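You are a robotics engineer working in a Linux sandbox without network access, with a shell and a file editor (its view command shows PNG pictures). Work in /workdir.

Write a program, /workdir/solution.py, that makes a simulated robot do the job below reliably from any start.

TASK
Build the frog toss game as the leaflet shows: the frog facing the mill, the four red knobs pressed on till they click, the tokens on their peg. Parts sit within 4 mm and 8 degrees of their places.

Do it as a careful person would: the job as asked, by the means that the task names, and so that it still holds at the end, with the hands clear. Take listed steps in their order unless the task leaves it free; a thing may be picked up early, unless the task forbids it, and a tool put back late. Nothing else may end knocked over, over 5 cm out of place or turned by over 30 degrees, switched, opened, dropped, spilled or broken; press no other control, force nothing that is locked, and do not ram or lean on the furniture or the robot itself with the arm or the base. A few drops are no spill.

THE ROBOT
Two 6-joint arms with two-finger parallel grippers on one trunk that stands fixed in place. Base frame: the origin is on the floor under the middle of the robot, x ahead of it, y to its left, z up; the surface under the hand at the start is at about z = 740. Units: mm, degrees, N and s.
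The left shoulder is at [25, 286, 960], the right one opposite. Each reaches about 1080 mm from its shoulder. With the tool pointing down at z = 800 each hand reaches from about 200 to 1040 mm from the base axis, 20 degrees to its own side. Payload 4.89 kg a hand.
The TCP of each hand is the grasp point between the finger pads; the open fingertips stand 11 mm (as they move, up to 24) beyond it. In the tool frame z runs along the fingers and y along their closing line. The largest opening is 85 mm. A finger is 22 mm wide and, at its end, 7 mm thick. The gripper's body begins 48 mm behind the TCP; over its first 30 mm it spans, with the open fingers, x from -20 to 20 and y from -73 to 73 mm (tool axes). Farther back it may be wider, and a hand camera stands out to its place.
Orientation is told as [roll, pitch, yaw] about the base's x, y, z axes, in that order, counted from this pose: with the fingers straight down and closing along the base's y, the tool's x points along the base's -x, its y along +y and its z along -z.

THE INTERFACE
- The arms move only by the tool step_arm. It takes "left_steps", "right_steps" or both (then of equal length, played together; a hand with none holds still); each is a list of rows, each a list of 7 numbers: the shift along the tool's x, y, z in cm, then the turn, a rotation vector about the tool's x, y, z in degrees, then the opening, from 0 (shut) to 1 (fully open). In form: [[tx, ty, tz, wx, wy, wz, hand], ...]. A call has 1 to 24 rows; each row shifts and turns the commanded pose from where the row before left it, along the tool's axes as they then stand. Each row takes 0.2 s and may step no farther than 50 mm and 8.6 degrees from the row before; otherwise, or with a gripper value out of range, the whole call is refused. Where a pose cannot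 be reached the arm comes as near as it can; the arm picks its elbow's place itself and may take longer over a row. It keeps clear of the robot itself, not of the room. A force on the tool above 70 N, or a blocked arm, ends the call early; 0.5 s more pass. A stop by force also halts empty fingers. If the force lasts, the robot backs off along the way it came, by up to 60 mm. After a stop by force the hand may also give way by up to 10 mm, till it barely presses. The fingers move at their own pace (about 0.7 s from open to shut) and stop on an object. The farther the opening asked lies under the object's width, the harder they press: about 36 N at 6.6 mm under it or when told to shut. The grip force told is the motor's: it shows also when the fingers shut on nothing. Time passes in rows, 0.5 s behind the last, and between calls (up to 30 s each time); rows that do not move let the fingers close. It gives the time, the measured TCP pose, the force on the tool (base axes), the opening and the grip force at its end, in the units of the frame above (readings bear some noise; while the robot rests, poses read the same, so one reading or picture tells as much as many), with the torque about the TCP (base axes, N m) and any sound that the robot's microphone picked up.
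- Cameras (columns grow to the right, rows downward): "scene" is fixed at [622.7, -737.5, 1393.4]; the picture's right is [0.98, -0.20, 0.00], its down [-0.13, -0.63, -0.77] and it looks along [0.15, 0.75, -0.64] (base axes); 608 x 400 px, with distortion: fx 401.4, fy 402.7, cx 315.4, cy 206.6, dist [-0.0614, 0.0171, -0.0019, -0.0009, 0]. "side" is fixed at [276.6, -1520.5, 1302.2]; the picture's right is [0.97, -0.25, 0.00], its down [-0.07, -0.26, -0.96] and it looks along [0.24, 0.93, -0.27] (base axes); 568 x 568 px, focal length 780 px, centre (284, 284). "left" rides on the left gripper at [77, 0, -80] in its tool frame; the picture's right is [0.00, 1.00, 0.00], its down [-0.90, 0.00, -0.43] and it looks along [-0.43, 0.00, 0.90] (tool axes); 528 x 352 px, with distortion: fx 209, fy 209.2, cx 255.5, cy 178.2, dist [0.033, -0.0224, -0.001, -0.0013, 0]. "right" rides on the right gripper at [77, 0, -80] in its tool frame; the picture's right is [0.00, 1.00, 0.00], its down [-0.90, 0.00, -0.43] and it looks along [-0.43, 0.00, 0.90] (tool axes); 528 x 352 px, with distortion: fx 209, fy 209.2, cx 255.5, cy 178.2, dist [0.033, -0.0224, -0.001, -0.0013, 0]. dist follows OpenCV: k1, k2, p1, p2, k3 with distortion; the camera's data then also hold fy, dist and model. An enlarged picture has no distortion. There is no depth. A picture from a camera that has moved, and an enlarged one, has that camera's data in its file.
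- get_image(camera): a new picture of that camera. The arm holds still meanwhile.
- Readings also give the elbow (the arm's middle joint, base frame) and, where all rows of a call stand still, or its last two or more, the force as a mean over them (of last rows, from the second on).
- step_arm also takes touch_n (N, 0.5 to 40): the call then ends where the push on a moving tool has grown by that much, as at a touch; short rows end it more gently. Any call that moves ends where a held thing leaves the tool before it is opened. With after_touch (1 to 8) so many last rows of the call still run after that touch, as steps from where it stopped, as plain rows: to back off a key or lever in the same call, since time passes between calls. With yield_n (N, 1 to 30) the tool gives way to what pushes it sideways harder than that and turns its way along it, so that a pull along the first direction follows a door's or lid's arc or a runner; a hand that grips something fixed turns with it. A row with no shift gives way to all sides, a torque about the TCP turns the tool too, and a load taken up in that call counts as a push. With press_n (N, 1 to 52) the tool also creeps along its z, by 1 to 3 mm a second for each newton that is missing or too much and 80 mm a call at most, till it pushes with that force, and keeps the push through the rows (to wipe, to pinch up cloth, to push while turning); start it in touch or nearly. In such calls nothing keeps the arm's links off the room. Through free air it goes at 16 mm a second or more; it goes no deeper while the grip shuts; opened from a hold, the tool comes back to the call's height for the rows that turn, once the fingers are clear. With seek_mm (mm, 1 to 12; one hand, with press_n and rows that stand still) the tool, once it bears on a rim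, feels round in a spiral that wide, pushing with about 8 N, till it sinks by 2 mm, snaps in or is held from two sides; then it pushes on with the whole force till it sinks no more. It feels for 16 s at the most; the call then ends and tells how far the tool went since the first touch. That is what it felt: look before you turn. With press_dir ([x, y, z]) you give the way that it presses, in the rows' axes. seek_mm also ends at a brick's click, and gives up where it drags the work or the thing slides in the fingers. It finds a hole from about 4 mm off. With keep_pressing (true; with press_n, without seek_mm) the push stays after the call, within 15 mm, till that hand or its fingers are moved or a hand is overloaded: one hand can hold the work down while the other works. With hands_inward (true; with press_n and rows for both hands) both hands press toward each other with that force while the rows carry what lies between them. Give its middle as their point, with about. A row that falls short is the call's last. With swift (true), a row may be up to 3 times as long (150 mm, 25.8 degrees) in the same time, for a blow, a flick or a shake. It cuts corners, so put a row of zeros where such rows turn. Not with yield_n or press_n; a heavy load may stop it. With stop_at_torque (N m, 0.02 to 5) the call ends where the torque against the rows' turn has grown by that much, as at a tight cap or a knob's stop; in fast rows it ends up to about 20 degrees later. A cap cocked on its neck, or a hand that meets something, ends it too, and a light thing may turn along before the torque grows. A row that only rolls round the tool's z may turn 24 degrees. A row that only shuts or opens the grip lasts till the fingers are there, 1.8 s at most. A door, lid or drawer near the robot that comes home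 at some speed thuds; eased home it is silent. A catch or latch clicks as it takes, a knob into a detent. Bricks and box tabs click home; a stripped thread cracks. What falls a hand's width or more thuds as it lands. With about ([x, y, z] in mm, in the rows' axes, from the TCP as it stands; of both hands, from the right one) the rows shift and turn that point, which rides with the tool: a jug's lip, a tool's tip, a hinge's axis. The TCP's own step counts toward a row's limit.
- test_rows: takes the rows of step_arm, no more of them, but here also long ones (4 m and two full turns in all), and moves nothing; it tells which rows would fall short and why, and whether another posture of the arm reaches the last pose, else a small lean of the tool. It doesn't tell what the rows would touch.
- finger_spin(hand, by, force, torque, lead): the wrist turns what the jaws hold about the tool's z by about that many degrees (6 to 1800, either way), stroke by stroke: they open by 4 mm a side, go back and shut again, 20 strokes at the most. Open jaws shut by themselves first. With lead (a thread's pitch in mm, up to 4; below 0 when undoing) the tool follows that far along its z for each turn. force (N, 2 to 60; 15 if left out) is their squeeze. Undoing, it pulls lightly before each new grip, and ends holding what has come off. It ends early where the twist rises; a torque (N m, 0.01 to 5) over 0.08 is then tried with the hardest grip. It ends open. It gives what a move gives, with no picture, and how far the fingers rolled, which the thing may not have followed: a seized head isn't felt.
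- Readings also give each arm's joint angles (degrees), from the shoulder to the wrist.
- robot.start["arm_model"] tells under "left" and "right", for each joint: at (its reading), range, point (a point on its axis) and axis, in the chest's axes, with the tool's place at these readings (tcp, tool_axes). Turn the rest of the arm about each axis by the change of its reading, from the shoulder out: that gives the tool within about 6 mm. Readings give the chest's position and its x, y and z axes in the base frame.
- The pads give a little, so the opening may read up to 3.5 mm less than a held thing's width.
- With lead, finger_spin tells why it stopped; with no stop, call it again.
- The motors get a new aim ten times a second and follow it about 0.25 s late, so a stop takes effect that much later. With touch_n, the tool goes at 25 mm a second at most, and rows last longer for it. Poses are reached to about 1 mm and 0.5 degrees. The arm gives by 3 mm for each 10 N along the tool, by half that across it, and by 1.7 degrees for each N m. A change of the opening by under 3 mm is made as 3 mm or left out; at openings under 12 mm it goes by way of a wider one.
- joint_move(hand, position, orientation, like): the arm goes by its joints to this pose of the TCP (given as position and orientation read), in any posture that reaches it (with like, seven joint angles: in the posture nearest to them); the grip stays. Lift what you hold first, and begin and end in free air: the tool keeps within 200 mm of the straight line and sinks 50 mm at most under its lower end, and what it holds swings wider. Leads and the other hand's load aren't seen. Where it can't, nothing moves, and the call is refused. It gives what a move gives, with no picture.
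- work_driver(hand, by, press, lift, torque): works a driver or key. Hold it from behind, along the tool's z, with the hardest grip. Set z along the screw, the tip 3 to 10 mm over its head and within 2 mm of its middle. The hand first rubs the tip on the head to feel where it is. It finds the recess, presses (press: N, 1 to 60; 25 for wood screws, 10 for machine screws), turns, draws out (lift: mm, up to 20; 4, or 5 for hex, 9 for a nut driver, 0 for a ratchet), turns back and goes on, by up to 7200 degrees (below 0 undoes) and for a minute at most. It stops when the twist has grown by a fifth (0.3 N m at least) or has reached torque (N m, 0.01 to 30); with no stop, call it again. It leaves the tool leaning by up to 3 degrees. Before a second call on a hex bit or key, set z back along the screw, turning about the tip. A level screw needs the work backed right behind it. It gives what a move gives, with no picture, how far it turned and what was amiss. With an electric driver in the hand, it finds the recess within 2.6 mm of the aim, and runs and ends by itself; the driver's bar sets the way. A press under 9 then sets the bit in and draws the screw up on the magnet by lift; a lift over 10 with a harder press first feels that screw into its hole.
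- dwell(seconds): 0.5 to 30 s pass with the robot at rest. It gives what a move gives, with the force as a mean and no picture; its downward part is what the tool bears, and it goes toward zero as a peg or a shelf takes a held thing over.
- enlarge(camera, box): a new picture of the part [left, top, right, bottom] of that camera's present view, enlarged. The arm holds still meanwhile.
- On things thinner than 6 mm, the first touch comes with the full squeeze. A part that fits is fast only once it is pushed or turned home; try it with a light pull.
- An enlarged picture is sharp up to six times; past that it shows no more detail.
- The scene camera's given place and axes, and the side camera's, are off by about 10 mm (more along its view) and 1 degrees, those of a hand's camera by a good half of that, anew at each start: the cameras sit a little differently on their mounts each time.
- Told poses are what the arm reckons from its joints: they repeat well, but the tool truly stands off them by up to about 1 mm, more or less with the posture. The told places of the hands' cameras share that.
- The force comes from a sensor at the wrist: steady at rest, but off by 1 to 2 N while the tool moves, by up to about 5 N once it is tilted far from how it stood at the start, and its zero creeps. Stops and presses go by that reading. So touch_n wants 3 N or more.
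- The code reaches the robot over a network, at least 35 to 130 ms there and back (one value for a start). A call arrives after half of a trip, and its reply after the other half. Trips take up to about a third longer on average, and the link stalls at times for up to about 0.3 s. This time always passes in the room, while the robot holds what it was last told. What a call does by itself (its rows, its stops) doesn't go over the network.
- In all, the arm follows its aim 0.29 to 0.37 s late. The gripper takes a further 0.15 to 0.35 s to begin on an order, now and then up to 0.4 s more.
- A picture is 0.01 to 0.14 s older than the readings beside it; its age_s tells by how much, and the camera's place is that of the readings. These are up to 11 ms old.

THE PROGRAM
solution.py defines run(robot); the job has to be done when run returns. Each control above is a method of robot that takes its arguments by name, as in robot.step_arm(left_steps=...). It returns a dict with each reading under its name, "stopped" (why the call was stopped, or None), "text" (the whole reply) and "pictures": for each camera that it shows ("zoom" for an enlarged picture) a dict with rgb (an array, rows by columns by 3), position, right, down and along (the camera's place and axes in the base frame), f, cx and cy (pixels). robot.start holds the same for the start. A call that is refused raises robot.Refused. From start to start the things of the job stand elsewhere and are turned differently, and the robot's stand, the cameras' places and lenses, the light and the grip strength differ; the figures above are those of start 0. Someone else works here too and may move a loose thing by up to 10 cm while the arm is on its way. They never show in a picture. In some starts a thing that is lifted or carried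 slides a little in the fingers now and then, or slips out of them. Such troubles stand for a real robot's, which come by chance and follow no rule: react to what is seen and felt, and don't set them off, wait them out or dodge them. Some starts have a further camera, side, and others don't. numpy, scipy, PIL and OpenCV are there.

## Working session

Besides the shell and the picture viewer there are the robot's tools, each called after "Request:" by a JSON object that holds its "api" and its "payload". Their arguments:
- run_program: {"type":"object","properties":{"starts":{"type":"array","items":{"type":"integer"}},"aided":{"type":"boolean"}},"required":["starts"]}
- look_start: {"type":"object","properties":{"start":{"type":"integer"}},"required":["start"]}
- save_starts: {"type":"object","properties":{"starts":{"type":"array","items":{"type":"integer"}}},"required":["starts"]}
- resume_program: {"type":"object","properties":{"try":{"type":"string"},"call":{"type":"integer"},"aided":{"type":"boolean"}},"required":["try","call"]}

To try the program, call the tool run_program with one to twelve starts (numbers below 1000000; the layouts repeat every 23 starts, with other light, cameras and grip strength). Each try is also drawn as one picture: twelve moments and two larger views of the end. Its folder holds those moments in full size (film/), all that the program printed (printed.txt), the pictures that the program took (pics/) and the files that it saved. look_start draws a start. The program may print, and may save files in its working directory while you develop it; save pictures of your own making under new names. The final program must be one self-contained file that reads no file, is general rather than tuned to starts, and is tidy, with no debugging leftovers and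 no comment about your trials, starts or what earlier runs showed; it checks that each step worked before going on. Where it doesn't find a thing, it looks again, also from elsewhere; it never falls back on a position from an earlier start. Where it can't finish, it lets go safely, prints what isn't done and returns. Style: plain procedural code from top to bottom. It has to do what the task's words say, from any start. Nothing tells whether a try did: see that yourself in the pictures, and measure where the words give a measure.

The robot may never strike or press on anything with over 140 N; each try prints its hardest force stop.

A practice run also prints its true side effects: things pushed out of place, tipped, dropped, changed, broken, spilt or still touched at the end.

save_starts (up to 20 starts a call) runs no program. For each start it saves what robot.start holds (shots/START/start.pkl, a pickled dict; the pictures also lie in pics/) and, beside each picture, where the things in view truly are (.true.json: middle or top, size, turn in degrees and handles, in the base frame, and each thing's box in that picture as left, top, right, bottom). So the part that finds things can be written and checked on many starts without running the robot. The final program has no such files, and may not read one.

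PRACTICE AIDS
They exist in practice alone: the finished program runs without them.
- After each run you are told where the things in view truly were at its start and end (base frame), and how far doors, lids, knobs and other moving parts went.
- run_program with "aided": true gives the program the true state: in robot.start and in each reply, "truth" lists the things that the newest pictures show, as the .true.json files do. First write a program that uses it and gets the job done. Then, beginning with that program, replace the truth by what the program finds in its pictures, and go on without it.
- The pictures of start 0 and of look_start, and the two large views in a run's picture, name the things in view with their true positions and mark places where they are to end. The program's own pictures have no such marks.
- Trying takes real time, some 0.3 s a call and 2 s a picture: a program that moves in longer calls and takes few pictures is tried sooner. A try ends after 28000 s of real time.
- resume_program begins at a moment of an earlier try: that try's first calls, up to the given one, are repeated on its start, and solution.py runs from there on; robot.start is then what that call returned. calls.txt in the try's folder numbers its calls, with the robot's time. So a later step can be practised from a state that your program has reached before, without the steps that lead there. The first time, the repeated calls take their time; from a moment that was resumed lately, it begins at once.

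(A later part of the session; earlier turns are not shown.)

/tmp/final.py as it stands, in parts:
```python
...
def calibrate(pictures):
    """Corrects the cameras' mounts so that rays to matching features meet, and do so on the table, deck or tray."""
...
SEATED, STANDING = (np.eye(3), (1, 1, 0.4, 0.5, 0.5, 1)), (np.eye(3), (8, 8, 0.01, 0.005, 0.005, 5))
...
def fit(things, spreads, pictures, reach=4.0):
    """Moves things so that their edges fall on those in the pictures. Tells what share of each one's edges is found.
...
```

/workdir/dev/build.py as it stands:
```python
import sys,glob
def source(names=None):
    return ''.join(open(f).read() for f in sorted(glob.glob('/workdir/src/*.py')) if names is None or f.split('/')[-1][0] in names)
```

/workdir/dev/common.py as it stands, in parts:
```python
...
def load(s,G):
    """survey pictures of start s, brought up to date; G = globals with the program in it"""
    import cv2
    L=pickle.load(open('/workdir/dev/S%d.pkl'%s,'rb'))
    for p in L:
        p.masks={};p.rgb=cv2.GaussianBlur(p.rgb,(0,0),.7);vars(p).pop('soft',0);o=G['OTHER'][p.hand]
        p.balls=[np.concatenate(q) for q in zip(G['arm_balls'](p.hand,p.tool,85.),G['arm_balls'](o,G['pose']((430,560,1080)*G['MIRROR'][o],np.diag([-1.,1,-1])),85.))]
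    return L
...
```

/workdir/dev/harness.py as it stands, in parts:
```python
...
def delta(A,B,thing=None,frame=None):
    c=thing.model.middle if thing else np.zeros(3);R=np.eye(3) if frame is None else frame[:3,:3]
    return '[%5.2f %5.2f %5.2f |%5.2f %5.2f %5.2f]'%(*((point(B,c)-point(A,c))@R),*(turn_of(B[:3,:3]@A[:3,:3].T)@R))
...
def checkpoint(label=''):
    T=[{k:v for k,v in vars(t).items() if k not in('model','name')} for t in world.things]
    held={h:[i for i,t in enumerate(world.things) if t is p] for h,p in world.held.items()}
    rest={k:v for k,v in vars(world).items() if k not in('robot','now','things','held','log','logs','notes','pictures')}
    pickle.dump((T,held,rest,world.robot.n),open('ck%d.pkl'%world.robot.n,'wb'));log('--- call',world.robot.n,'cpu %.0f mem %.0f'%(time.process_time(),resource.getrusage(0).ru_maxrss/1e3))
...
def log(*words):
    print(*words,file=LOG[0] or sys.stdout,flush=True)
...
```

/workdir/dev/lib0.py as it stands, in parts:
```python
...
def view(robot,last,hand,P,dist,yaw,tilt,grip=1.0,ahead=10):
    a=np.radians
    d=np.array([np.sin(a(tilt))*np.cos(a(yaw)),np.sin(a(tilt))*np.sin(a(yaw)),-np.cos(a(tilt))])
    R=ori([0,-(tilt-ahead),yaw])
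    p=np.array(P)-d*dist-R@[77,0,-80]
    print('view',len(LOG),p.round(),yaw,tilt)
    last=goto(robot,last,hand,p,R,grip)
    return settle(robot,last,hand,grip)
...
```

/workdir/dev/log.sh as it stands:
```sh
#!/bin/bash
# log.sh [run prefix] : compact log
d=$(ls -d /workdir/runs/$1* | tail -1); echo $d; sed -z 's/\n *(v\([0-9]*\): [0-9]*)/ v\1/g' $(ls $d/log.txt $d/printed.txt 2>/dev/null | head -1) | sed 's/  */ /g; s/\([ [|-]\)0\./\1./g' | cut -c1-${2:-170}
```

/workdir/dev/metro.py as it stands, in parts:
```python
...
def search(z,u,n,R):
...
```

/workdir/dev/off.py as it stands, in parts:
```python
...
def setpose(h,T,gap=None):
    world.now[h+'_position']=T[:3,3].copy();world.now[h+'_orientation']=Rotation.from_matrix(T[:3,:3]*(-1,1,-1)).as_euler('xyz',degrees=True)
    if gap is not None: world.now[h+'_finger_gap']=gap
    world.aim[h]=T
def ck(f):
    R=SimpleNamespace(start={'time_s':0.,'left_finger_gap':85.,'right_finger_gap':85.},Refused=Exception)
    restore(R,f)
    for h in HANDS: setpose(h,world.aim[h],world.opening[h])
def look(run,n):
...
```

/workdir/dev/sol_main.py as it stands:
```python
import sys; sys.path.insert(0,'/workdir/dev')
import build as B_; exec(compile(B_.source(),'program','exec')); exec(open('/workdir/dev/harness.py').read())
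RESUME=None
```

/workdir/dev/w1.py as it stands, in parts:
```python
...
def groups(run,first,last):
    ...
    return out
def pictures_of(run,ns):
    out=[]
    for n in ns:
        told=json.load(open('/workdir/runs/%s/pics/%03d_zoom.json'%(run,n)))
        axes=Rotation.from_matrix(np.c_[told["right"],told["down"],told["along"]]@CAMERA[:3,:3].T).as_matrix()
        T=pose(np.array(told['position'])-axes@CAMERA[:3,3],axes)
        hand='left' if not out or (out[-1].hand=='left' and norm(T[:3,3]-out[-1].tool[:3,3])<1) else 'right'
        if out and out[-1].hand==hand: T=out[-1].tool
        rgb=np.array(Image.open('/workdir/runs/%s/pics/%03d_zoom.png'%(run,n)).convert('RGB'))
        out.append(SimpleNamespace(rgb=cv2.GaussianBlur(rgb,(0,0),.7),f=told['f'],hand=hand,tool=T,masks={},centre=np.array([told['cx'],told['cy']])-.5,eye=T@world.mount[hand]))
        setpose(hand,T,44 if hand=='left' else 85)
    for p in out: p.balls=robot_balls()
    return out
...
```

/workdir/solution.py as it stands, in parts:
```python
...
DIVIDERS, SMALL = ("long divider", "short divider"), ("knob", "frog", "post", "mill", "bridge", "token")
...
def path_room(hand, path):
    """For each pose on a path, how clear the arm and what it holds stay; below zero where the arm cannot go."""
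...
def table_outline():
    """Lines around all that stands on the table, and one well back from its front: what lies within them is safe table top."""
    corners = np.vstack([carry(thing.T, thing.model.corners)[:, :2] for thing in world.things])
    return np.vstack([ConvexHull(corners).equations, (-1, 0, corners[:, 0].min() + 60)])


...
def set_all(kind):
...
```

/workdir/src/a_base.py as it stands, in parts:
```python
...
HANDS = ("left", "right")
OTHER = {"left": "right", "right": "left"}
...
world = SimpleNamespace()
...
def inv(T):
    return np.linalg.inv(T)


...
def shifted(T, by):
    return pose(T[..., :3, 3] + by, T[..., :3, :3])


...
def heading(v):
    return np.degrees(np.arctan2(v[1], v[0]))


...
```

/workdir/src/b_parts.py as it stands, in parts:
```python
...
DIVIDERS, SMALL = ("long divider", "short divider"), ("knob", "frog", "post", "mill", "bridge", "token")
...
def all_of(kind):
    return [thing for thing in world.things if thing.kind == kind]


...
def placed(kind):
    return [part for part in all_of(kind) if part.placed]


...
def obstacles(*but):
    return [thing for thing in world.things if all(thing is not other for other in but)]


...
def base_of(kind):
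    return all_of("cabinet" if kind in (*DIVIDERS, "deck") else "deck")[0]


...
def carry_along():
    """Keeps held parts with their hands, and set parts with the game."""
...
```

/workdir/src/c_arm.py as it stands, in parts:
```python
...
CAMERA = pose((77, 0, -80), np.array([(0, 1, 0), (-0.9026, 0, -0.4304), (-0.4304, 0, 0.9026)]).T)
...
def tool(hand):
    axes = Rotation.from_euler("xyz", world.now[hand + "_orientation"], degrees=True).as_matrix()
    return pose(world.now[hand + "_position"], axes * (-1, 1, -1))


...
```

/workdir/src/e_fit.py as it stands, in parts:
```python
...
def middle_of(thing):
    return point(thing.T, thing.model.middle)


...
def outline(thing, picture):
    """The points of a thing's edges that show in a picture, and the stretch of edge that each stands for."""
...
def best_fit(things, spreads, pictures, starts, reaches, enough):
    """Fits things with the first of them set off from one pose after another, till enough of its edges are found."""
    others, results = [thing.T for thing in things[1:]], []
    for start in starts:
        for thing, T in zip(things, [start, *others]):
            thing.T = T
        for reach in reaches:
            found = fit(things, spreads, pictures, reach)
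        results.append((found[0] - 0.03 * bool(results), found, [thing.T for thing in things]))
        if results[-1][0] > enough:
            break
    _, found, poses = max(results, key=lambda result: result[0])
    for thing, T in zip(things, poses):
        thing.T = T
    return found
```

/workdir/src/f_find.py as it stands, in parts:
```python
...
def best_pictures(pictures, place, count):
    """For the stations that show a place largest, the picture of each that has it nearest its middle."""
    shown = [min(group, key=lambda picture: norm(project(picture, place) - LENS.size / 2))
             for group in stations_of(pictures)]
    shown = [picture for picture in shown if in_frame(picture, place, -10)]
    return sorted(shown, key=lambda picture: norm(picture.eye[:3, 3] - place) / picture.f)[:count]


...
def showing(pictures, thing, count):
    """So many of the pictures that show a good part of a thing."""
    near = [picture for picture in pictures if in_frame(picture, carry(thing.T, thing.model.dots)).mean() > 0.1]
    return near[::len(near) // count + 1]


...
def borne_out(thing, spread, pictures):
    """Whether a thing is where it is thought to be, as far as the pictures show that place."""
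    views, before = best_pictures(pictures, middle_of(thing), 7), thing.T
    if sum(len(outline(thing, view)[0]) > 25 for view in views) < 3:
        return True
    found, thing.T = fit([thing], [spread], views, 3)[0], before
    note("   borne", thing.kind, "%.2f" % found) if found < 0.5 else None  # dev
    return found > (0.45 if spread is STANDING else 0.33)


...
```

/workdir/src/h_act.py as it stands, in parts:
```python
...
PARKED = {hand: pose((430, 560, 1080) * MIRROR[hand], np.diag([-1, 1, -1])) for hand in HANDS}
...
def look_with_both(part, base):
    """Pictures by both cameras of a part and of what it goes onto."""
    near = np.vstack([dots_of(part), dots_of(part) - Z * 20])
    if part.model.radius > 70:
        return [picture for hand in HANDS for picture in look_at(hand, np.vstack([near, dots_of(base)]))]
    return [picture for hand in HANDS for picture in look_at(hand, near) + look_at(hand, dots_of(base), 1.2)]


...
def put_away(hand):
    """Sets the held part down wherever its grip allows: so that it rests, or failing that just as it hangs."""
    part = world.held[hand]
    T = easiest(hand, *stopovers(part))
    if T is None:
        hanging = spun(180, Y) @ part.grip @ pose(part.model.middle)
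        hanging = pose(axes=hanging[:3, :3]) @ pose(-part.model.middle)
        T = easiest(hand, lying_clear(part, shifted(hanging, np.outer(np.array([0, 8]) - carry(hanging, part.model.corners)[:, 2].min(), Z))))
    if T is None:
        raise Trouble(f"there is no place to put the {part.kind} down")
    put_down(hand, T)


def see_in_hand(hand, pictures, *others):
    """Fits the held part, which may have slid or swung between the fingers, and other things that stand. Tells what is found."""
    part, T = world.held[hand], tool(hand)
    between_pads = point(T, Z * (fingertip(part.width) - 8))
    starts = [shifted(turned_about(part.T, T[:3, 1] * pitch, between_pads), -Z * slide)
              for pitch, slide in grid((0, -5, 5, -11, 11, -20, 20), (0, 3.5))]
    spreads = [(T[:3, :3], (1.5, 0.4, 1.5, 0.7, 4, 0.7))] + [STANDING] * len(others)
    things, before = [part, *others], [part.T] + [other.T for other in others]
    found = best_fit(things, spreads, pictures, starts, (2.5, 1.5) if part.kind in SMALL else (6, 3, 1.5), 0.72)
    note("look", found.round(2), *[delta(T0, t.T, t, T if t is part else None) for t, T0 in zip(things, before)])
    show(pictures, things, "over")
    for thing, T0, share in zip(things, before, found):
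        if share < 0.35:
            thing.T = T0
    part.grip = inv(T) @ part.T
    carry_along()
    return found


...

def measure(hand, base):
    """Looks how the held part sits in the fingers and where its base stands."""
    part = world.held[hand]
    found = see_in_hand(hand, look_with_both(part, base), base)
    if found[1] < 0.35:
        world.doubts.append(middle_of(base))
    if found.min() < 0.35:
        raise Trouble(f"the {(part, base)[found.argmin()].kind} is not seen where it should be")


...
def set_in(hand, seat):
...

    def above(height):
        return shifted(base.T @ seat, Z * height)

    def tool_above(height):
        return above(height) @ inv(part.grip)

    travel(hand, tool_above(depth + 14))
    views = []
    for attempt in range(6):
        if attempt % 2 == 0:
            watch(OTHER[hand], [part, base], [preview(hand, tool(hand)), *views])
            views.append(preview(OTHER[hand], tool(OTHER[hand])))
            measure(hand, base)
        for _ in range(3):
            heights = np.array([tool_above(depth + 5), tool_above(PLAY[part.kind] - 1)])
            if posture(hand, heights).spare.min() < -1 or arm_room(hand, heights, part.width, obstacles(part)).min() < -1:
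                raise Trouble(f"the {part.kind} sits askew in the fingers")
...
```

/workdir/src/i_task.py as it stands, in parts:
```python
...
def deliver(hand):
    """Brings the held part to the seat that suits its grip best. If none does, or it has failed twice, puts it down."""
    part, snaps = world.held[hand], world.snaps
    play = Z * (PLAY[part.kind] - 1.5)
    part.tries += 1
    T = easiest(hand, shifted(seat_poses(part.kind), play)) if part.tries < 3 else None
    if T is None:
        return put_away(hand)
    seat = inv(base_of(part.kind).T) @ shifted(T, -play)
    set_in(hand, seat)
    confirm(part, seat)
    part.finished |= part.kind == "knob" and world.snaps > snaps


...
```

View /workdir/m.png

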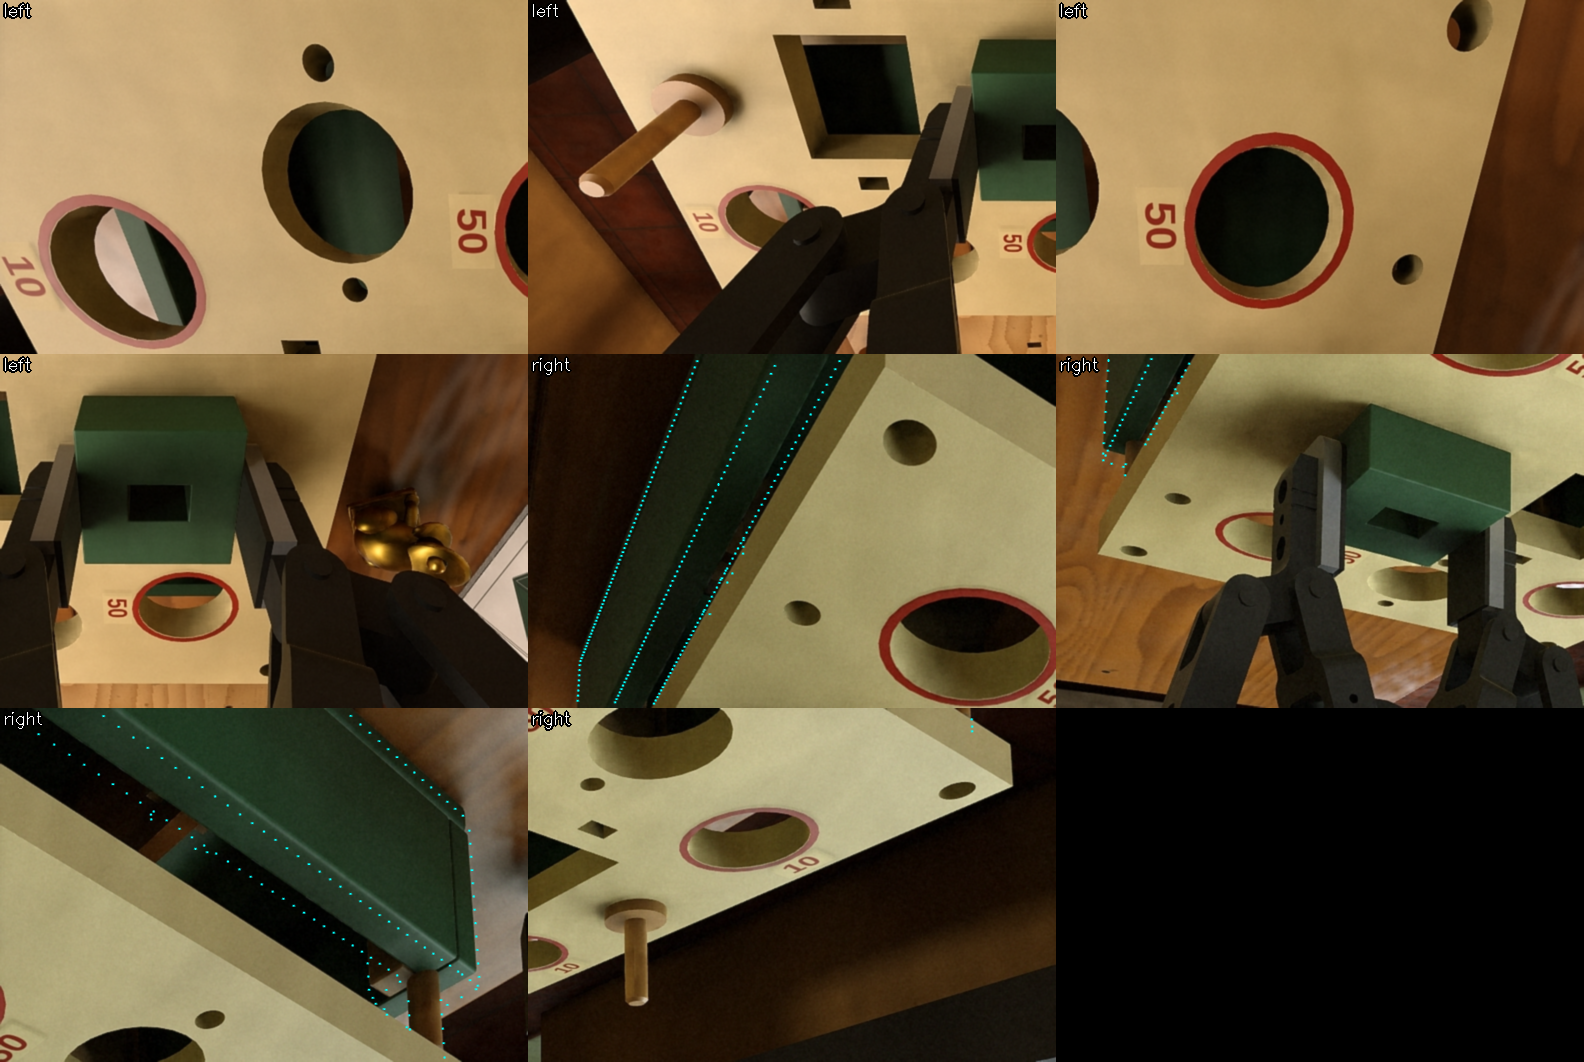

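```bash
cd /workdir/dev; python - <<'E'
s=open('w1.py').read()
s=s.replace("def pictures_of(run,ns):","def pictures_of(run,ns,only=None,gap=44):").replace("        if out and out[-1].hand==hand","        hand=only or hand\n        if out and out[-1].hand==hand").replace("44 if hand=='left' else 85","gap if hand=='left' else 85")
open('w1.py','w').write(s)
E
cat > w3.py <<'E'
import sys;A=sys.argv[1:];sys.argv=sys.argv[:1]
exec(open('/workdir/dev/w1.py').read())
ck('039_start95/ck299.pkl');M=dict(world.mount);deck=world.held['left'];cab=all_of('cabinet')[0];print(cab.T[:3,3],heading(cab.T[:3,0]))
def note(*a): print(*a)
def show(*a): pass
run='038_start95';G=groups(run,0,115);print([len(g) for g in G])
world.mount=dict.fromkeys(HANDS,CAMERA);P=[]
for k,g in enumerate(G[:16]):
    h=HANDS[k>=8];setpose(OTHER[h],PARKED[OTHER[h]],85);P+=pictures_of(run,g,h,85)
calibrate(P)
for h in HANDS: print(h,delta(M[h],world.mount[h]))
world.things=obstacles(deck);world.held['left']=None
for r in(7,2.5): print(fit([cab],[STANDING],showing(P,cab,12),r),cab.T[:3,3],heading(cab.T[:3,0]))
pickle.dump((world.mount,cab.T),open('/tmp/m95.pkl','wb'))
for g in groups(run,130,250):
    P=pictures_of(run,g,None,6)
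    if len({p.hand for p in P})==2:
        print(g[0],tool('left')[:3,3],tool('right')[:3,3],fit([cab],[STANDING],P,2.5),cab.T[:3,3],heading(cab.T[:3,0]))
pickle.dump((world.mount,cab.T),open('/tmp/m95.pkl','wb'))
E
OMP_NUM_THREADS=1 python w3.py | head -40
```

```text
[685.03 113.41 739.99] -93.64545559994065
[6, 6, 6, 6, 6, 6, 6, 6, 6, 6, 6, 6, 6, 6, 6, 6]
left [-0.24  0.09 -0.73 | 0.03  0.02  0.01]
right [-3.21 -0.02 -1.90 |-0.00  0.01  0.01]
[0.81] [685.43 113.68 739.99] -93.66283994943822
[0.81] [685.42 113.67 739.99] -93.66507216166967
147 [685.48 113.46 830.42] [581.92  27.74 938.66] [0.62] [685.77 113.57 739.99] -93.61198895335039
156 [685.34 113.34 831.32] [581.92  27.74 938.66] [0.64] [685.66 113.57 739.99] -93.61831668141828
169 [685.28 113.14 822.12] [581.92  27.74 938.66] [0.67] [685.78 113.71 739.99] -93.62423921653831
180 [685.34 112.84 784.72] [581.82  27.74 938.67] [0.7] [685.7  113.46 739.99] -93.60219412448015
190 [685.36 112.94 827.82] [581.81  27.75 938.66] [0.71] [685.64 113.56 739.99] -93.60767360232559
214 [708.28 111.68 841.62] [743.25  13.59 932.58] [0.62] [685.66 113.9  739.99] -93.6286447387098
223 [709.18 112.01 832.41] [743.23  13.58 932.55] [0.68] [685.61 113.82 739.99] -93.64562265677252
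241 [708.66 111.88 821.69] [743.23  13.58 932.65] [0.68] [685.14 113.83 739.99] -93.66259846368062
251 [707.81 112.6  785.  ] [743.02  13.58 932.74] [0.75] [685.5  113.9  739.99] -93.64302267655039
262 [707.47 112.68 827.97] [743.12  13.68 932.65] [0.69] [685.56 113.98 739.99] -93.63173377775843
```

```bash
cd /workdir/dev; cat > w4.py <<'E'
import sys;A=sys.argv[1:];sys.argv=sys.argv[:1]
exec(open('/workdir/dev/w1.py').read())
ck('039_start95/ck299.pkl');run='039_start95'
pics,_,_=look(run,17)
g=groups(run,299,312)[0];P=pictures_of(run,g)
for a,b in zip(pics[::3],P[::3]): print(a.hand,b.hand,(inv(a.tool)@b.tool)[:3,3])
E
OMP_NUM_THREADS=1 python w4.py | head
```

```text
left left [0.4  0.07 1.18]
left left [0.4  0.07 1.18]
right right [ 3.77 -0.47  2.11]
```

```bash
cd /workdir/dev; cat > w5.py <<'E'
import sys;A=sys.argv[1:];sys.argv=sys.argv[:1]
exec(open('/workdir/dev/w1.py').read())
ck('039_start95/ck299.pkl');deck=world.held['left'];cab=all_of('cabinet')[0];world.mount,cab.T=pickle.load(open('/tmp/m95.pkl','rb'));C0=cab.T.copy()
def note(*a): print(*[x if not isinstance(x,str) else x[:19] for x in a[1:3]],end=' ')
def show(*a): pass
for g in groups('038_start95',262,int(A[0])):
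    P=pictures_of('038_start95',g);carry_along()
    if len({p.hand for p in P})<2: break
    print(g[0],'L',tool('left')[:3,3].round(1),end=' ')
    see_in_hand('left',P,cab)
    print('cab',cab.T[:2,3].round(1),'%.2f'%heading(cab.T[:3,0]),'deck',deck.T[:3,3].round(1),'%.2f'%(heading(deck.T[:3,0])))
E
OMP_NUM_THREADS=1 python w5.py 560 | cut -c1-200 | head -40
```

```text
285 L [727.4 112.1 863.6] [0.86 0.63] [-0.70 -0.02 -1.71  cab [684.7 113.7] -93.92 deck [687.3 113.3 828.1] -93.21
294 L [723.8 112.7 853.7] [0.86 0.63] [-0.01  0.14 -0.02  cab [685.4 113.6] -93.62 deck [683.9 114.6 818.1] -94.21
303 L [724.9 113.5 855. ] [0.87 0.6 ] [-0.25 -0.25  0.93  cab [683.9 114.3] -94.03 deck [684.9 114.7 818.4] -93.74
313 L [723.5 113.5 854.2] [0.85 0.7 ] [ 0.25  0.16  0.29  cab [685.7 114.1] -93.49 deck [683.6 115.  817.3] -93.71
331 L [722.  113.4 853.4] [0.86 0.64] [ 0.06 -0.01 -1.15  cab [685.3 113.5] -93.63 deck [682.2 115.5 817.6] -94.24
340 L [720.6 113.6 853.6] [0.86 0.65] [ 0.02  0.05  0.13  cab [685.3 113.5] -93.60 deck [680.9 115.7 817.7] -94.23
349 L [719.2 112.5 853.7] [0.86 0.75] [-0.01  0.09  0.70  cab [685.7 114.3] -93.54 deck [679.5 114.6 817.1] -94.22
363 L [717.6 113.8 845.1] [0.85 0.64] [-0.06 -0.11 -4.52  cab [685.3 113.6] -93.63 deck [677.5 117.9 813.5] -97.05
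373 L [718.2 113.2 851. ] [0.85 0.62] [-0.22 -0.24  0.55  cab [685.6 113.2] -93.55 deck [678.2 116.9 818.5] -97.03
382 L [716.  112.7 850.2] [0.85 0.66] [ 0.06 -0.04 -0.03  cab [685.6 113.2] -93.52 deck [675.9 114.4 817.6] -94.03
400 L [716.4 112.9 849.8] [0.86 0.63] [-0.05 -0.09 -0.03  cab [685.6 113.2] -93.50 deck [676.  114.7 817.4] -93.90
417 L [719.  114.6 848.1] [0.88 0.8 ] [ 0.19  0.26  0.65  cab [684.6 114. ] -93.67 deck [679.  116.1 814.9] -93.70
428 L [715.5 113.  851.1] [0.87 0.73] [ 0.00 -0.02 -0.64  cab [685.6 114.2] -93.66 deck [675.5 114.8 818.7] -93.71
444 L [715.3 113.1 850.8] [0.87 0.62] [ 0.19 -0.00 -0.05  cab [685.2 114.1] -93.88 deck [675.2 114.9 818.5] -94.03
466 L [715.1 113.5 859. ] [0.86 0.65] [-0.15  0.13 -0.34  cab [685.4 113.6] -93.63 deck [675.2 115.2 826.9] -93.79
475 L [714.6 112.8 850. ] [0.87 0.63] [ 0.02  0.00 -0.02  cab [685.5 113.6] -93.63 deck [674.7 114.5 817.8] -93.79
484 L [713.8 112.1 850.2] [0.84 0.65] [ 0.04 -0.05  0.00  cab [685.4 113.6] -93.63 deck [673.9 113.8 818. ] -93.80
494 L [712.9 114.  849.7] [0.86 0.65] [-0.10 -0.02  0.09  cab [685.6 113.6] -93.61 deck [672.8 115.3 817.7] -93.35
506 L [712.  113.6 850.9] [0.85 0.66] [ 0.13  0.01  0.04  cab [685.4 113.6] -93.64 deck [672.1 115.4 818.7] -93.89
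515 L [710.7 114.2 850.9] [0.85 0.65] [-0.21  0.06 -0.12  cab [685.5 113.7] -93.64 deck [670.8 115.9 818.8] -93.88
524 L [709.4 112.9 850.1] [0.86 0.68] [ 0.04 -0.08 -0.03  cab [685.6 113.8] -93.65 deck [669.4 114.6 818. ] -93.88
540 L [708.3 114.2 830.9] [0.84 0.64] [ 0.14  0.29  1.38  cab [685.9 114. ] -93.64 deck [664.4 116.4 803.1] -94.22
550 L [708.5 114.3 845.9] [0.79 0.7 ] [-0.16 -0.27 -0.67  cab [685.5 113.2] -93.59 deck [664.6 116.4 818.7] -94.29
559 L [708.9 113.8 850.5] [0.86 0.84] [ 0.01 -0.26  0.15  cab [685.4 114.2] -93.75 deck [668.7 115.1 817.4] -93.25
568 L [710.5 113.5 850.8] [0.86 0.83] [ 0.01 -0.17  0.14  cab [685.4 114.1] -93.75 deck [670.1 114.8 817.6] -93.25
577 L [710.5 113.5 850.8] [0.86 0.85] [ 0.02  0.01  0.06  cab [685.4 114.2] -93.75 deck [670.1 114.9 817.5] -93.24
```

```bash
cd /workdir/dev; cat > w6.py <<'E'
exec(open('/workdir/dev/off.py').read())
import re,os
def note(*a): pass
def show(*a): pass
t0=time.time()
for d in sorted(glob.glob('/workdir/runs/03[0139]_start*')+glob.glob('/workdir/runs/02[5-9]_start*')):
    if not os.path.exists(d+'/log.txt'): continue
    txt=open(d+'/log.txt').read();m=re.search(r'hover deck.*?SET deck',txt,re.S)
    if not m or time.time()-t0>200: continue
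    vs=[int(v) for v in re.findall(r'\(v(\d+):',m.group(0))];run=d.split('/')[-1]+'/'
    look(run,vs[0]);C0=all_of('cabinet')[0].T.copy();out=[]
    ent=''.join(x[0] for x in re.findall(r'entry \d (\w+)',m.group(0)))
    for v in vs[1:4]:
        P,th,label=look(run,v)
        if label!='over': continue
        deck,cab=th;D,C=deck.T.copy(),cab.T.copy();cab.T=C0
        f=fit([deck,cab],[SEATED,STANDING],P,1.5)
        rel=lambda D,C:'%4.1f %4.1f %5.2f'%(*(C-C0)[:2,3]-(D-deckT)[:2,3],heading((inv(C0)@C)[:3,0])-heading((inv(deckT)@D)[:3,0]))
        deckT=D;out.append('[%s > %s f%.2f]'%(rel(D,C),rel(deck.T,cab.T),f[1]))
    print(run[:-1],ent,*out,flush=True)
E
OMP_NUM_THREADS=1 timeout 300 python w6.py 2>&1 | cut -c1-200 | head -50; cd ..; for k in "long divider" "short divider" deck; do echo $k; for f in runs/02[1-9]_*/log.txt runs/03[0139]_*/log.txt; do python - "$f" "$k" <<'E'
import re,sys
m=re.search(r'hover %s.*?SET %s'%(sys.argv[2],sys.argv[2]),open(sys.argv[1]).read(),re.S)
if m: print(len(re.findall('entry',m.group(0))),end=' ')
E
done; echo; done
```

```text
028_start78 F [ 0.9 -0.2 -0.06 > -0.2 -0.1 -0.08 f0.68]
028_start79 F [ 0.1  0.3 -0.14 >  0.2  0.3 -0.15 f0.57]
031_start80 F [ 0.1  0.1  0.05 >  0.1  0.1  0.05 f0.64] [-0.5  0.7 -0.04 >  0.3 -0.4  0.04 f0.64] [-0.6  0.7 -0.03 >  0.1 -0.4  0.04 f0.64]
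031_start81 TT [ 0.1  0.0  0.02 >  0.1  0.0  0.03 f0.68] [ 1.3  0.0  0.08 >  0.2 -0.1  0.03 f0.69] [ 1.4 -0.2  0.09 >  0.2 -0.3  0.04 f0.68]
031_start82 F [-0.1  0.0  0.34 > -0.0  0.0  0.33 f0.56] [-0.1  0.4 -0.04 > -0.1  0.4 -0.02 f0.65] [-0.2  0.5 -0.04 > -0.2  0.5 -0.03 f0.64]
031_start83 TF
031_start84 F [-0.3  0.5  0.06 > -0.3  0.5  0.07 f0.69] [-0.5  0.8  0.18 > -0.5  0.8  0.23 f0.70] [-0.5  0.8  0.17 > -0.5  0.7  0.21 f0.72]
031_start85 F [ 0.4  0.2 -0.02 >  0.4  0.2 -0.02 f0.69] [ 0.6  0.2 -0.02 >  0.6  0.2 -0.02 f0.70] [ 0.5  0.2 -0.03 >  0.5  0.2 -0.03 f0.81]
033_start12 F [ 0.2  0.6 -0.01 >  0.2  0.6 -0.01 f0.67] [ 0.1  0.2 -0.03 >  0.1  0.2 -0.04 f0.73] [ 0.1  0.3 -0.03 >  0.1  0.3 -0.04 f0.73]
033_start14 F [ 0.8  0.6  0.03 >  0.4 -0.4 -0.02 f0.55] [ 0.7  0.6  0.02 >  0.2 -0.4 -0.01 f0.54] [ 1.3  0.3  0.29 >  0.5 -0.4 -0.01 f0.58]
033_start15 TF [ 1.2  0.4  0.02 >  0.1 -0.1 -0.03 f0.64] [ 1.1  0.2  0.05 >  0.0 -0.2 -0.04 f0.66] [ 1.2  0.2  0.05 >  0.1 -0.1 -0.04 f0.65]
033_start16 TT
033_start17 TT [-0.7  1.5  0.03 > -0.7  1.5  0.03 f0.70] [-0.5  1.0  0.03 > -0.6  1.0  0.03 f0.68] [-0.8  0.9  0.07 > -0.8  0.8  0.05 f0.73]
039_start95 F [-0.1  0.1  0.02 > -0.1  0.1  0.02 f0.63] [ 0.3  0.6  0.08 >  0.2 -0.1  0.05 f0.59] [-0.1  0.2  0.01 > -0.0  0.1  0.03 f0.62]
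039_start97 TT [ 0.3  0.1  0.38 >  0.4  0.1  0.00 f0.61] [ 0.4 -0.0  0.41 >  0.3 -0.1  0.33 f0.59] [ 0.7  0.0  0.48 >  0.5 -0.2  0.02 f0.64]
long divider
1 1 1 2 1 1 1 1 1 1 1 1 1 2 1 1 1 1 1 1 1 
short divider
1 1 1 2 1 1 2 1 1 1 1 1 1 1 1 1 1 1 1 1 11 
deck
1 2 2 2 1 1 1 2 1 2 1 1 1 1 2 2 2 1 2 
```

```bash
cd /workdir; for s in 033_start17 033_start16 031_start81 031_start83 033_start15; do dev/log.sh $s 150 | sed -n '/hover deck/,/SET deck/p' | grep -v "^---" | head -16; echo; done
```

```text
 571 hover deck left found .85 [-.31 .30 .14 | .03 -.11 -.02] open 68.0 v22
 577 shut gap 44.0 of 44.0 [-.25 .06 .77 | .17 .13 .12] [.3, -.2, .4]
 593 look [.82 .69] [-.50 -.18 -.27 |-.15 -.21 .13] [-.67 1.49 -.00 | .00 .00 .03] v23
 596 look [.81 .67] [ .13 -.06 -.18 |-.01 -.06 .01] [ .13 -.47 -.00 | .00 .00 .00] v24
 603 entry 0 True [-.11 -.83 -.89 |-.14 .23 -.12] [-.1, -1.2, -2.6]
 606 look [.81 .72] [-.14 .15 .23 |-.06 .10 -.01] [-.24 -.17 -.00 | .00 .00 .04] v25
 614 entry 1 True [ .36 -.44 -.85 | .01 -.17 -.15] [.2, -.4, -1.6]
 634 seek [ .08 .48 -23.85 | .01 -.17 .55] the left tool went since the first touch: [-.2, .2, -.9]
 635 look [.82 .85] [ .28 -.06 -1.77 |-.02 .09 .04] [-.22 1.50 -.00 | .00 .00 .18] v26
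 635 foot [1.3 .9] [-3.5, -4.1, 6.5]
 640 SET deck .80 [ .33 .52 -.36 | .08 -.02 .01] [ .7 -.2] v27

 212 hover deck left found .15 [ .04 .56 .18 | .56 -.05 -.08] open 68.0 v14
 224 hover deck left found .15 [ .21 .55 .12 | .06 .10 .20] open 68.0 v15
 224 TROUBLE the deck is not where it was
 270 stock deck[740. 483. 763.] t0 m1.00 missing [] v16
 270 PLAN deck left seat cost 2.5 width 44 tilts 0 0 [740. 483. 763.]
 284 hover deck left found .82 [-.02 .20 .11 |-.01 .00 .02] open 68.0 v17
 290 shut gap 44.0 of 44.0 [ .39 -.22 -.08 |-.09 .00 -.07] [-.1, -.1, .8]
 305 look [.78 .62] [ .05 .10 .21 | .01 -.07 -.01] [ .29 .91 .00 | .00 -.00 -.08] v18
 307 look [.78 .67] [ .13 -.03 -.09 |-.02 -.01 .02] [ .03 .17 .00 | .00 -.00 .00] v19
 316 entry 0 True [-.27 -.18 -.84 | .10 -.02 -.01] [-.1, .2, -2.3]
 318 look [.78 .66] [ .14 .03 -.14 | .07 .02 .00] [ .01 -.17 -.00 | .00 -.00 -.01] v20
 322 entry 1 True [-.24 -.01 -.77 |-.05 .06 -.01] [-.7, -.2, -2.1]
 326 seek [-1.26 .03 -22.70 | .01 -.07 -.01] the left tool went since the first touch: [-1.0, .2, -21.9] / stopped in row 3 (left hand): it sank and b
 327 look [.76 .74] [-.28 -.03 -.03 | .08 .05 -.00] [ .23 -.20 -.00 | .00 -.00 .04] v21
 327 foot [1.2 .4] [.1, -.2, 2.0]
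 332 SET deck .74 [-.45 .26 -.42 | .08 -.07 -.08] [ .7 -.1] v22

 205 hover deck left found .89 [ .53 .91 -.20 |-.11 -.12 -.04] open 68.0 v14
 212 shut gap 44.0 of 44.0 [ .66 .07 -.75 |-.08 .09 -.05] [-.9, -1.5, -.7]
 222 look [.79 .68] [ .08 -.27 -.98 |-.01 -.24 -.00] [ .11 .05 -.00 |-.00 -.00 .02] v15
 224 look [.81 .65] [-.22 -.13 -.11 | .12 -.08 -.01] [ 1.21 -.05 -.00 | .00 .00 .06] v16
 227 look [.81 .65] [ .02 .17 -.08 |-.01 .01 .00] [ .04 -.19 -.00 | .00 .00 .00] v17
 235 entry 0 True [-.52 -.00 .22 | .00 -.01 -.01] [-.2, -1.1, -3.0]
 237 look [.8 .63] [-.10 -.06 .04 | .04 -.07 .00] [-.18 .15 -.00 | .00 .00 .01] v18
 252 entry 1 True [-.29 -.13 .19 |-.04 -.08 .07] [-.1, -.9, -2.9]
 255 seek [-1.01 .32 -22.03 | .36 -.10 -.03] the left tool went since the first touch: [-.5, .2, -20.9] / stopped in row 3 (left hand): it sank and be
 256 look [.81 .62] [ .33 .02 .51 | .40 .15 .05] [-.90 .42 -.00 |-.00 -.00 -.12] v19
 256 foot [.5 .7] [.2, -1.1, 2.2]
 261 SET deck .82 [-.10 .13 .05 | .06 .03 .00] [.2 .2] v20

 218 hover deck left found .14 [ .11 -.85 .32 | .35 -.68 -.12] open 68.0 v14
 231 hover deck left found .18 [-.39 -.43 .68 |-.19 -.27 -.00] open 68.0 v15
 231 TROUBLE the deck is not where it was
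 273 stock deck[713. 470. 763.] t0 m1.00 missing [] v16
 273 PLAN deck left seat cost 2.3 width 44 tilts 0 0 [713. 470. 763.]
 284 hover deck left found .83 [ .34 -.06 -.15 |-.10 .13 -.01] open 68.0 v17
 291 shut gap 43.9 of 44.0 [ .46 .13 .37 | .02 .07 -.09] [.4, -.6, 1.2]
 300 look [.8 .53] [-.19 -.29 -.08 |-.12 .04 .00] [ .09 -.79 -.00 | .00 -.00 .41] v18
 302 look [.8 .66] [ .06 -.01 .46 | .06 .04 .01] [-.18 .89 -.00 | .00 -.00 -.44] v19
 305 look [.79 .62] [-.08 -.04 -.32 |-.08 -.11 -.01] [-.06 -.87 -.00 | .00 -.00 .24] v20
 307 look [.8 .61] [ .00 -.00 -.10 |-.03 -.03 .01] [-.08 -.10 -.00 | .00 -.00 -.05] v21
 324 entry 0 True [ .30 .37 -1.12 |-.09 -.04 .10] [-.1, .6, -2.5]
 326 look [.8 .6] [ .06 .08 -.36 | .03 -.88 .02] [-.14 .07 -.00 | .00 -.00 .00] v22
 334 entry 1 False [-.08 .05 -4.93 |-.01 -.16 -.21] [-.3, .2, -2.3]
 334 look [.8 .68] [ .12 -.10 .77 | .07 .22 -.00] [ .31 .97 -.00 | .00 -.00 -.19] v23
 339 look [.8 .83] [-.10 .01 -.87 | .05 -.37 -.09] [-.07 -.51 -.00 | .00 -.00 .07] v24

 214 hover deck left found .87 [ .41 .22 -.15 | .01 -.07 .03] open 68.0 v14
 221 shut gap 44.1 of 44.0 [ .19 .11 -.47 | .09 .18 .18] [.4, -.5, .4]
 230 look [.82 .63] [ .32 .01 -.86 |-.16 -.17 .17] [ 1.24 .38 -.00 | .00 .00 .02] v15
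 232 look [.82 .65] [-.10 .08 .08 | .01 -.02 -.01] [-.13 -.19 -.00 | .00 .00 .03] v16
 243 entry 0 True [-.02 .09 .14 | .00 .06 -.23] [-.3, -.8, -1.9]
 246 look [.83 .66] [ .03 .01 .11 |-.06 -.01 -.03] [ .05 -.01 -.00 | .00 .00 .00] v17
 254 entry 1 False [-.56 -.16 -5.25 | .01 -.10 .09] [-.7, -.9, -2.4]
 254 look [.82 .79] [ .14 -.16 1.27 |-.16 -1.75 .07] [-.63 .33 .00 | .00 .00 -.03] v18
 273 seek [-3.62 .95 -27.04 |-1.47 -.68 .25] the left tool went since the first touch: [-3.9, 2.0, -3.2]
 274 look [.83 .59] [-.75 -.06 -5.52 | .39 1.50 -.40] [-.50 3.25 -.00 | .00 .00 .89] v19
 274 foot [4.9 1.7] [-.3, 2.5, .7]
 279 SET deck .29 [ .87 -.55 1.55 |-.46 .37 -.21] [1.6 3.1] v20
 344 hover deck left found .85 [-.07 -.03 -.13 | .00 .02 -.01] open 68.0 v22
 351 shut gap 44.1 of 44.0 [ 1.04 .93 .98 |-.18 -.10 .24] [.4, -.7, .9]
 361 look [.84 .48] [ .69 -.09 -.24 | .14 .12 .16] [ 2.90 -.79 -.00 | .00 -.00 -.53] v23
 364 look [.85 .59] [ .12 .02 -.56 |-.00 -.00 .01] [-.91 -.15 -.00 | .00 .00 .07] v24
```

```bash
cd /workdir; cp -r src bak/src_i; python - <<'E'
def sub(f,a,b,n=1):
    s=open(f).read();assert s.count(a)==n,(f,a,s.count(a));open(f,'w').write(s.replace(a,b))
sub('src/e_fit.py','''    """Fits things with the first of them set off from one pose after another, till enough of its edges are found."""
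    others, results = [thing.T for thing in things[1:]], []
    for start in starts:
        for thing, T in zip(things, [start, *others]):
            thing.T = T
        for reach in reaches:
''','''    """Fits things with the first of them set off from one pose after another, till enough of its edges are found.

    A wide search may catch on the wrong edges, so the first pose also gets a narrow one.
    """
    others, results = [thing.T for thing in things[1:]], []
    trials = [(start, reaches) for start in starts]
    trials[1:1] = [(starts[0], reaches[-1:])] * (len(reaches) > 1)
    for start, searches in trials:
        for thing, T in zip(things, [start, *others]):
            thing.T = T
        for reach in searches:
''')
sub('src/h_act.py','def see_in_hand(hand, pictures, *others):','def see_in_hand(hand, pictures, *others, reaches=None):')
sub('src/h_act.py','''    found = best_fit(things, spreads, pictures, starts, (2.5, 1.5) if part.kind in SMALL else (6, 3, 1.5), 0.72)
''','''    reaches = reaches or ((2.5, 1.5) if part.kind in SMALL else (6, 3, 1.5))
    found = best_fit(things, spreads, pictures, starts, reaches, 0.72)
''')
sub('src/h_act.py','''def measure(hand, base):
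    """Looks how the held part sits in the fingers and where its base stands."""
    part = world.held[hand]
    found = see_in_hand(hand, look_with_both(part, base), base)
''','''def measure(hand, base, stood):
    """Looks how the held part sits in the fingers and where its base stands.

    The deck hides most of the cabinet, so that is sought only right where it stood while it was in full view.
    """
    part, reaches = world.held[hand], None
    pictures = look_with_both(part, base)
    if part.kind == "deck":
        base.T, reaches = stood, (1.5,)
        see_in_hand(hand, pictures)
    found = see_in_hand(hand, pictures, base, reaches=reaches)
''')
sub('src/h_act.py','measure(hand, base)\n','measure(hand, base, stood)\n',4)
sub('src/h_act.py','''    views = []
    for attempt in range(6):''','''    stood, views = base.T, []
    for attempt in range(6):''')
sub('src/f_find.py','''    found, thing.T = fit([thing], [spread], views, 3)[0], before
''','''    reach, enough = (1.5, 0.55) if spread is STANDING else (3, 0.33)
    found, thing.T = fit([thing], [spread], views, reach)[0], before
''')
sub('src/f_find.py','return found > (0.45 if spread is STANDING else 0.33)','return found > enough')
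sub('src/i_task.py','''If none does, or it has failed twice, puts it down."""''','''If none does, puts it down.

    A part that has failed twice is put down too, and the game is looked over.
    """''')
sub('src/i_task.py','''    if T is None:
        return put_away(hand)
''','''    if T is None:
        put_away(hand)
        world.doubts += [middle_of(base_of(part.kind))] * (part.tries > 2)
        return
''')
E
cat > dev/w7.py <<'E'
exec(open('/workdir/dev/off.py').read())
import re,os
def note(*a): pass
def show(*a): pass
# how well is a rightly known base borne out in saved stock views, and one that is 3 or 5 mm off?
t0=time.time()
for d in sorted(glob.glob('/workdir/runs/03[139]_start*')):
    txt=open(d+'/log.txt').read();run=d.split('/')[-1]+'/';out=[]
    for v in re.findall(r'stock .*\n *\(v(\d+):',txt)[1:5]:
        if time.time()-t0>200: break
        P,th,label=look(run,int(v));base=(placed('deck') or all_of('cabinet'))[0];T=base.T;views=best_pictures(P,middle_of(base),7);r=[]
        if sum(len(outline(base,view)[0])>25 for view in views)<3: out.append('-');continue
        for off in (0,3,5):
            base.T=shifted(T,X*off);r.append('%.2f'%fit([base],[STANDING],views,1.5)[0])
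        out.append(base.kind[0]+' '+'/'.join(r))
    print(run,*out,flush=True)
E
cd dev; OMP_NUM_THREADS=1 timeout 280 python w7.py 2>&1 | head -30
```

```text
031_start80/ d 0.80/0.45/0.37
031_start81/ d 0.81/0.42/0.34
031_start82/ d 0.89/0.43/0.42 d 0.88/0.58/0.51 d 0.91/0.55/0.48 d 0.90/0.46/0.38
031_start83/ - d 0.87/0.30/0.22
031_start84/ - d 0.85/0.39/0.38
031_start85/ d 0.86/0.41/0.24
033_start11/
033_start12/
033_start14/
033_start15/ -
033_start16/ -
033_start17/
039_start95/ -
039_start97/
```

```bash
cd /workdir; cp dev/sol_main.py solution.py; cat >> solution.py <<'E'
whole_build=build
def build():
    if abs(world.now['left_position'][0]-LX95)>40: return whole_build()
    attempt(get_bearings); world.table=table_outline(); attempt(make_room)
    for kind in (*DIVIDERS,'deck'): set_all(kind)
plain_travel=travel
def travel(hand,goal,within=4):
    try: return plain_travel(hand,goal,within)
    except Trouble:
        import traceback
        log('WHERE',[f.name for f in traceback.extract_stack()[-5:-1]],hand,'from',tool(hand)[:3,3],'to',goal[:3,3],goal[:3,2],'ends',path_room(hand,np.array([tool(hand),goal])))
        checkpoint(); pickle.dump(goal,open('goal%d.pkl'%world.robot.n,'wb')); raise
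E
python - <<'E'
import json
for s in (92,95): print(json.load(open('/workdir/runs/038_start%d/pics/000_left.json'%s))['position'])
E
```

```text
[461.6, 155.2, 1130.4]
[495.8, 188.2, 1085.8]
```

```bash
cd /workdir; sed -i "s/if abs(world.now\['left_position'\]\[0\]-LX95)>40/if abs(world.robot.start['pictures']['left']['position'][0]-495.8)>10/" solution.py; cp solution.py dev/sol_test.py; tail -14 solution.py; OMP_NUM_THREADS=1 python -c "import solution"; rm -rf __pycache__
```

```text
import build as B_; exec(compile(B_.source(),'program','exec')); exec(open('/workdir/dev/harness.py').read())
RESUME=None
whole_build=build
def build():
    if abs(world.robot.start['pictures']['left']['position'][0]-495.8)>10: return whole_build()
    attempt(get_bearings); world.table=table_outline(); attempt(make_room)
    for kind in (*DIVIDERS,'deck'): set_all(kind)
plain_travel=travel
def travel(hand,goal,within=4):
    try: return plain_travel(hand,goal,within)
    except Trouble:
        import traceback
        log('WHERE',[f.name for f in traceback.extract_stack()[-5:-1]],hand,'from',tool(hand)[:3,3],'to',goal[:3,3],goal[:3,2],'ends',path_room(hand,np.array([tool(hand),goal])))
        checkpoint(); pickle.dump(goal,open('goal%d.pkl'%world.robot.n,'wb')); raise
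```

Request:
{"api": "run_program", "payload": {"starts": [92,95], "aided": true}}

```text
start 92: the program ran to its end; ended at 1599 s after 1373 calls; force stops 0; side effects: none; picture: runs/040_start92/film.png
truly, at the start (base frame, mm): green game cabinet middle [714.0, 96.0, 776.0], turned -81.0 degrees; long divider middle [966.0, 329.0, 767.0], turned -124.0 degrees; short divider middle [930.0, 353.0, 767.0], turned -124.0 degrees; cream game deck middle [632.0, 419.0, 763.0], turned -80.0 degrees; green back board middle [835.0, -205.0, 790.0], turned -90.0 degrees; brass frog middle [543.0, -34.0, 767.0], turned -26.0 degrees; black mill post middle [897.0, -113.0, 762.0], turned 129.0 degrees; blue bridge middle [878.0, 35.0, 768.0], turned 178.0 degrees; black mill post middle [880.0, -219.0, 762.0], turned 96.0 degrees; blue bridge middle [901.0, -26.0, 768.0], turned 84.0 degrees; red paddle mill middle [740.0, -162.0, 770.0], turned -86.0 degrees; brass token middle [573.0, -130.0, 769.0], turned -90.0 degrees; brass token middle [573.0, -205.0, 769.0], turned -90.0 degrees; brass token middle [573.0, -280.0, 769.0], turned -90.0 degrees; red corner knob middle [607.0, -330.0, 765.0], turned -3.0 degrees; red corner knob middle [505.0, -245.0, 753.0], turned -160.0 degrees
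truly, at the end (base frame, mm): green game cabinet middle [713.0, 97.0, 776.0], turned -81.0 degrees; long divider middle [713.0, 97.0, 767.0], turned -81.0 degrees; short divider middle [713.0, 97.0, 767.0], turned -171.0 degrees; cream game deck middle [713.0, 97.0, 813.0], turned -81.0 degrees; green back board middle [800.0, 111.0, 836.0], turned -81.0 degrees; brass frog middle [751.0, 103.0, 835.0], turned -81.0 degrees; black mill post middle [683.0, 130.0, 813.0], turned 98.0 degrees; blue bridge middle [720.0, 17.0, 819.0], turned 99.0 degrees; black mill post middle [695.0, 57.0, 813.0], turned 100.0 degrees; blue bridge middle [695.0, 175.0, 819.0], turned 99.0 degrees; red paddle mill middle [690.0, 93.0, 828.0], turned 99.0 degrees; brass token middle [639.0, 85.0, 823.0], turned 143.0 degrees; brass token middle [638.0, 85.0, 809.0], turned -111.0 degrees; brass token middle [639.0, 85.0, 816.0], turned 25.0 degrees; red corner knob middle [785.0, 220.0, 815.0], turned -147.0 degrees; red corner knob middle [607.0, 192.0, 815.0], turned 114.0 degrees
Setback: the short divider has slipped out of the fingers.
Setback: the knob is not where it was.
Setback: the frog has slipped out of the fingers.
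Setback: the left arm finds no clear way.
Setback: the left arm finds no clear way.
Setback: the left arm finds no clear way.
Setback: the left arm finds no clear way.
Setback: the left arm finds no clear way.
Setback: the left arm finds no clear way.
Setback: the left arm finds no clear way.
Setback: the left arm finds no clear way.
The game is built.
calls 1373 cpu 253 mem 500 11 troubles: 182 the short divider has slipped out of the fingers; 652 the knob is not where it was; 773 the frog has slipped out of the fingers; 1228 the left arm finds no clear way; 1228 the left arm finds no clear way; 1228 the left arm finds no clear way; 1228 the left arm finds no clear way; 1228 the left arm finds no clear way

start 95: the program ran to its end; ended at 272 s after 339 calls; force stops 0; side effects: none; picture: runs/040_start95/film.png
truly, at the start (base frame, mm): green game cabinet middle [685.0, 114.0, 776.0], turned 86.0 degrees; long divider middle [948.0, 342.0, 767.0], turned -72.0 degrees; short divider middle [907.0, 328.0, 767.0], turned -72.0 degrees; cream game deck middle [674.0, 411.0, 763.0], turned 90.0 degrees; green back board middle [835.0, -255.0, 790.0], turned -90.0 degrees; brass frog middle [855.0, -2.0, 767.0], turned 107.0 degrees; black mill post middle [529.0, 4.0, 762.0], turned -36.0 degrees; blue bridge middle [514.0, -95.0, 768.0], turned 97.0 degrees; black mill post middle [767.0, -50.0, 762.0], turned 129.0 degrees; blue bridge middle [819.0, -82.0, 768.0], turned 65.0 degrees; red paddle mill middle [812.0, -414.0, 757.0], turned 94.0 degrees; brass token middle [573.0, -180.0, 769.0], turned -90.0 degrees; brass token middle [573.0, -255.0, 769.0], turned -90.0 degrees; brass token middle [573.0, -330.0, 769.0], turned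 -90.0 degrees; red corner knob middle [766.0, -257.0, 764.0], turned -152.0 degrees; red corner knob middle [750.0, -430.0, 753.0], turned -40.0 degrees
truly, at the end (base frame, mm): green game cabinet middle [685.0, 113.0, 776.0], turned 86.0 degrees; long divider middle [686.0, 114.0, 767.0], turned 86.0 degrees; short divider middle [685.0, 114.0, 767.0], turned 176.0 degrees; cream game deck middle [686.0, 114.0, 813.0], turned -94.0 degrees; green back board middle [835.0, -255.0, 790.0], turned -90.0 degrees; brass frog middle [855.0, -2.0, 767.0], turned 107.0 degrees; black mill post middle [529.0, 4.0, 762.0], turned -36.0 degrees; blue bridge middle [514.0, -95.0, 768.0], turned 97.0 degrees; black mill post middle [767.0, -50.0, 762.0], turned 129.0 degrees; blue bridge middle [819.0, -82.0, 768.0], turned 65.0 degrees; red paddle mill middle [812.0, -414.0, 757.0], turned 94.0 degrees; brass token middle [573.0, -180.0, 769.0], turned -90.0 degrees; brass token middle [573.0, -255.0, 769.0], turned -90.0 degrees; brass token middle [573.0, -330.0, 769.0], turned -90.0 degrees; red corner knob middle [766.0, -257.0, 764.0], turned -152.0 degrees; red corner knob middle [750.0, -430.0, 753.0], turned -40.0 degrees
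Not done: knob, frog, back board, post, mill, bridge, token
calls 339 cpu 66 mem 470 0 troubles:
```

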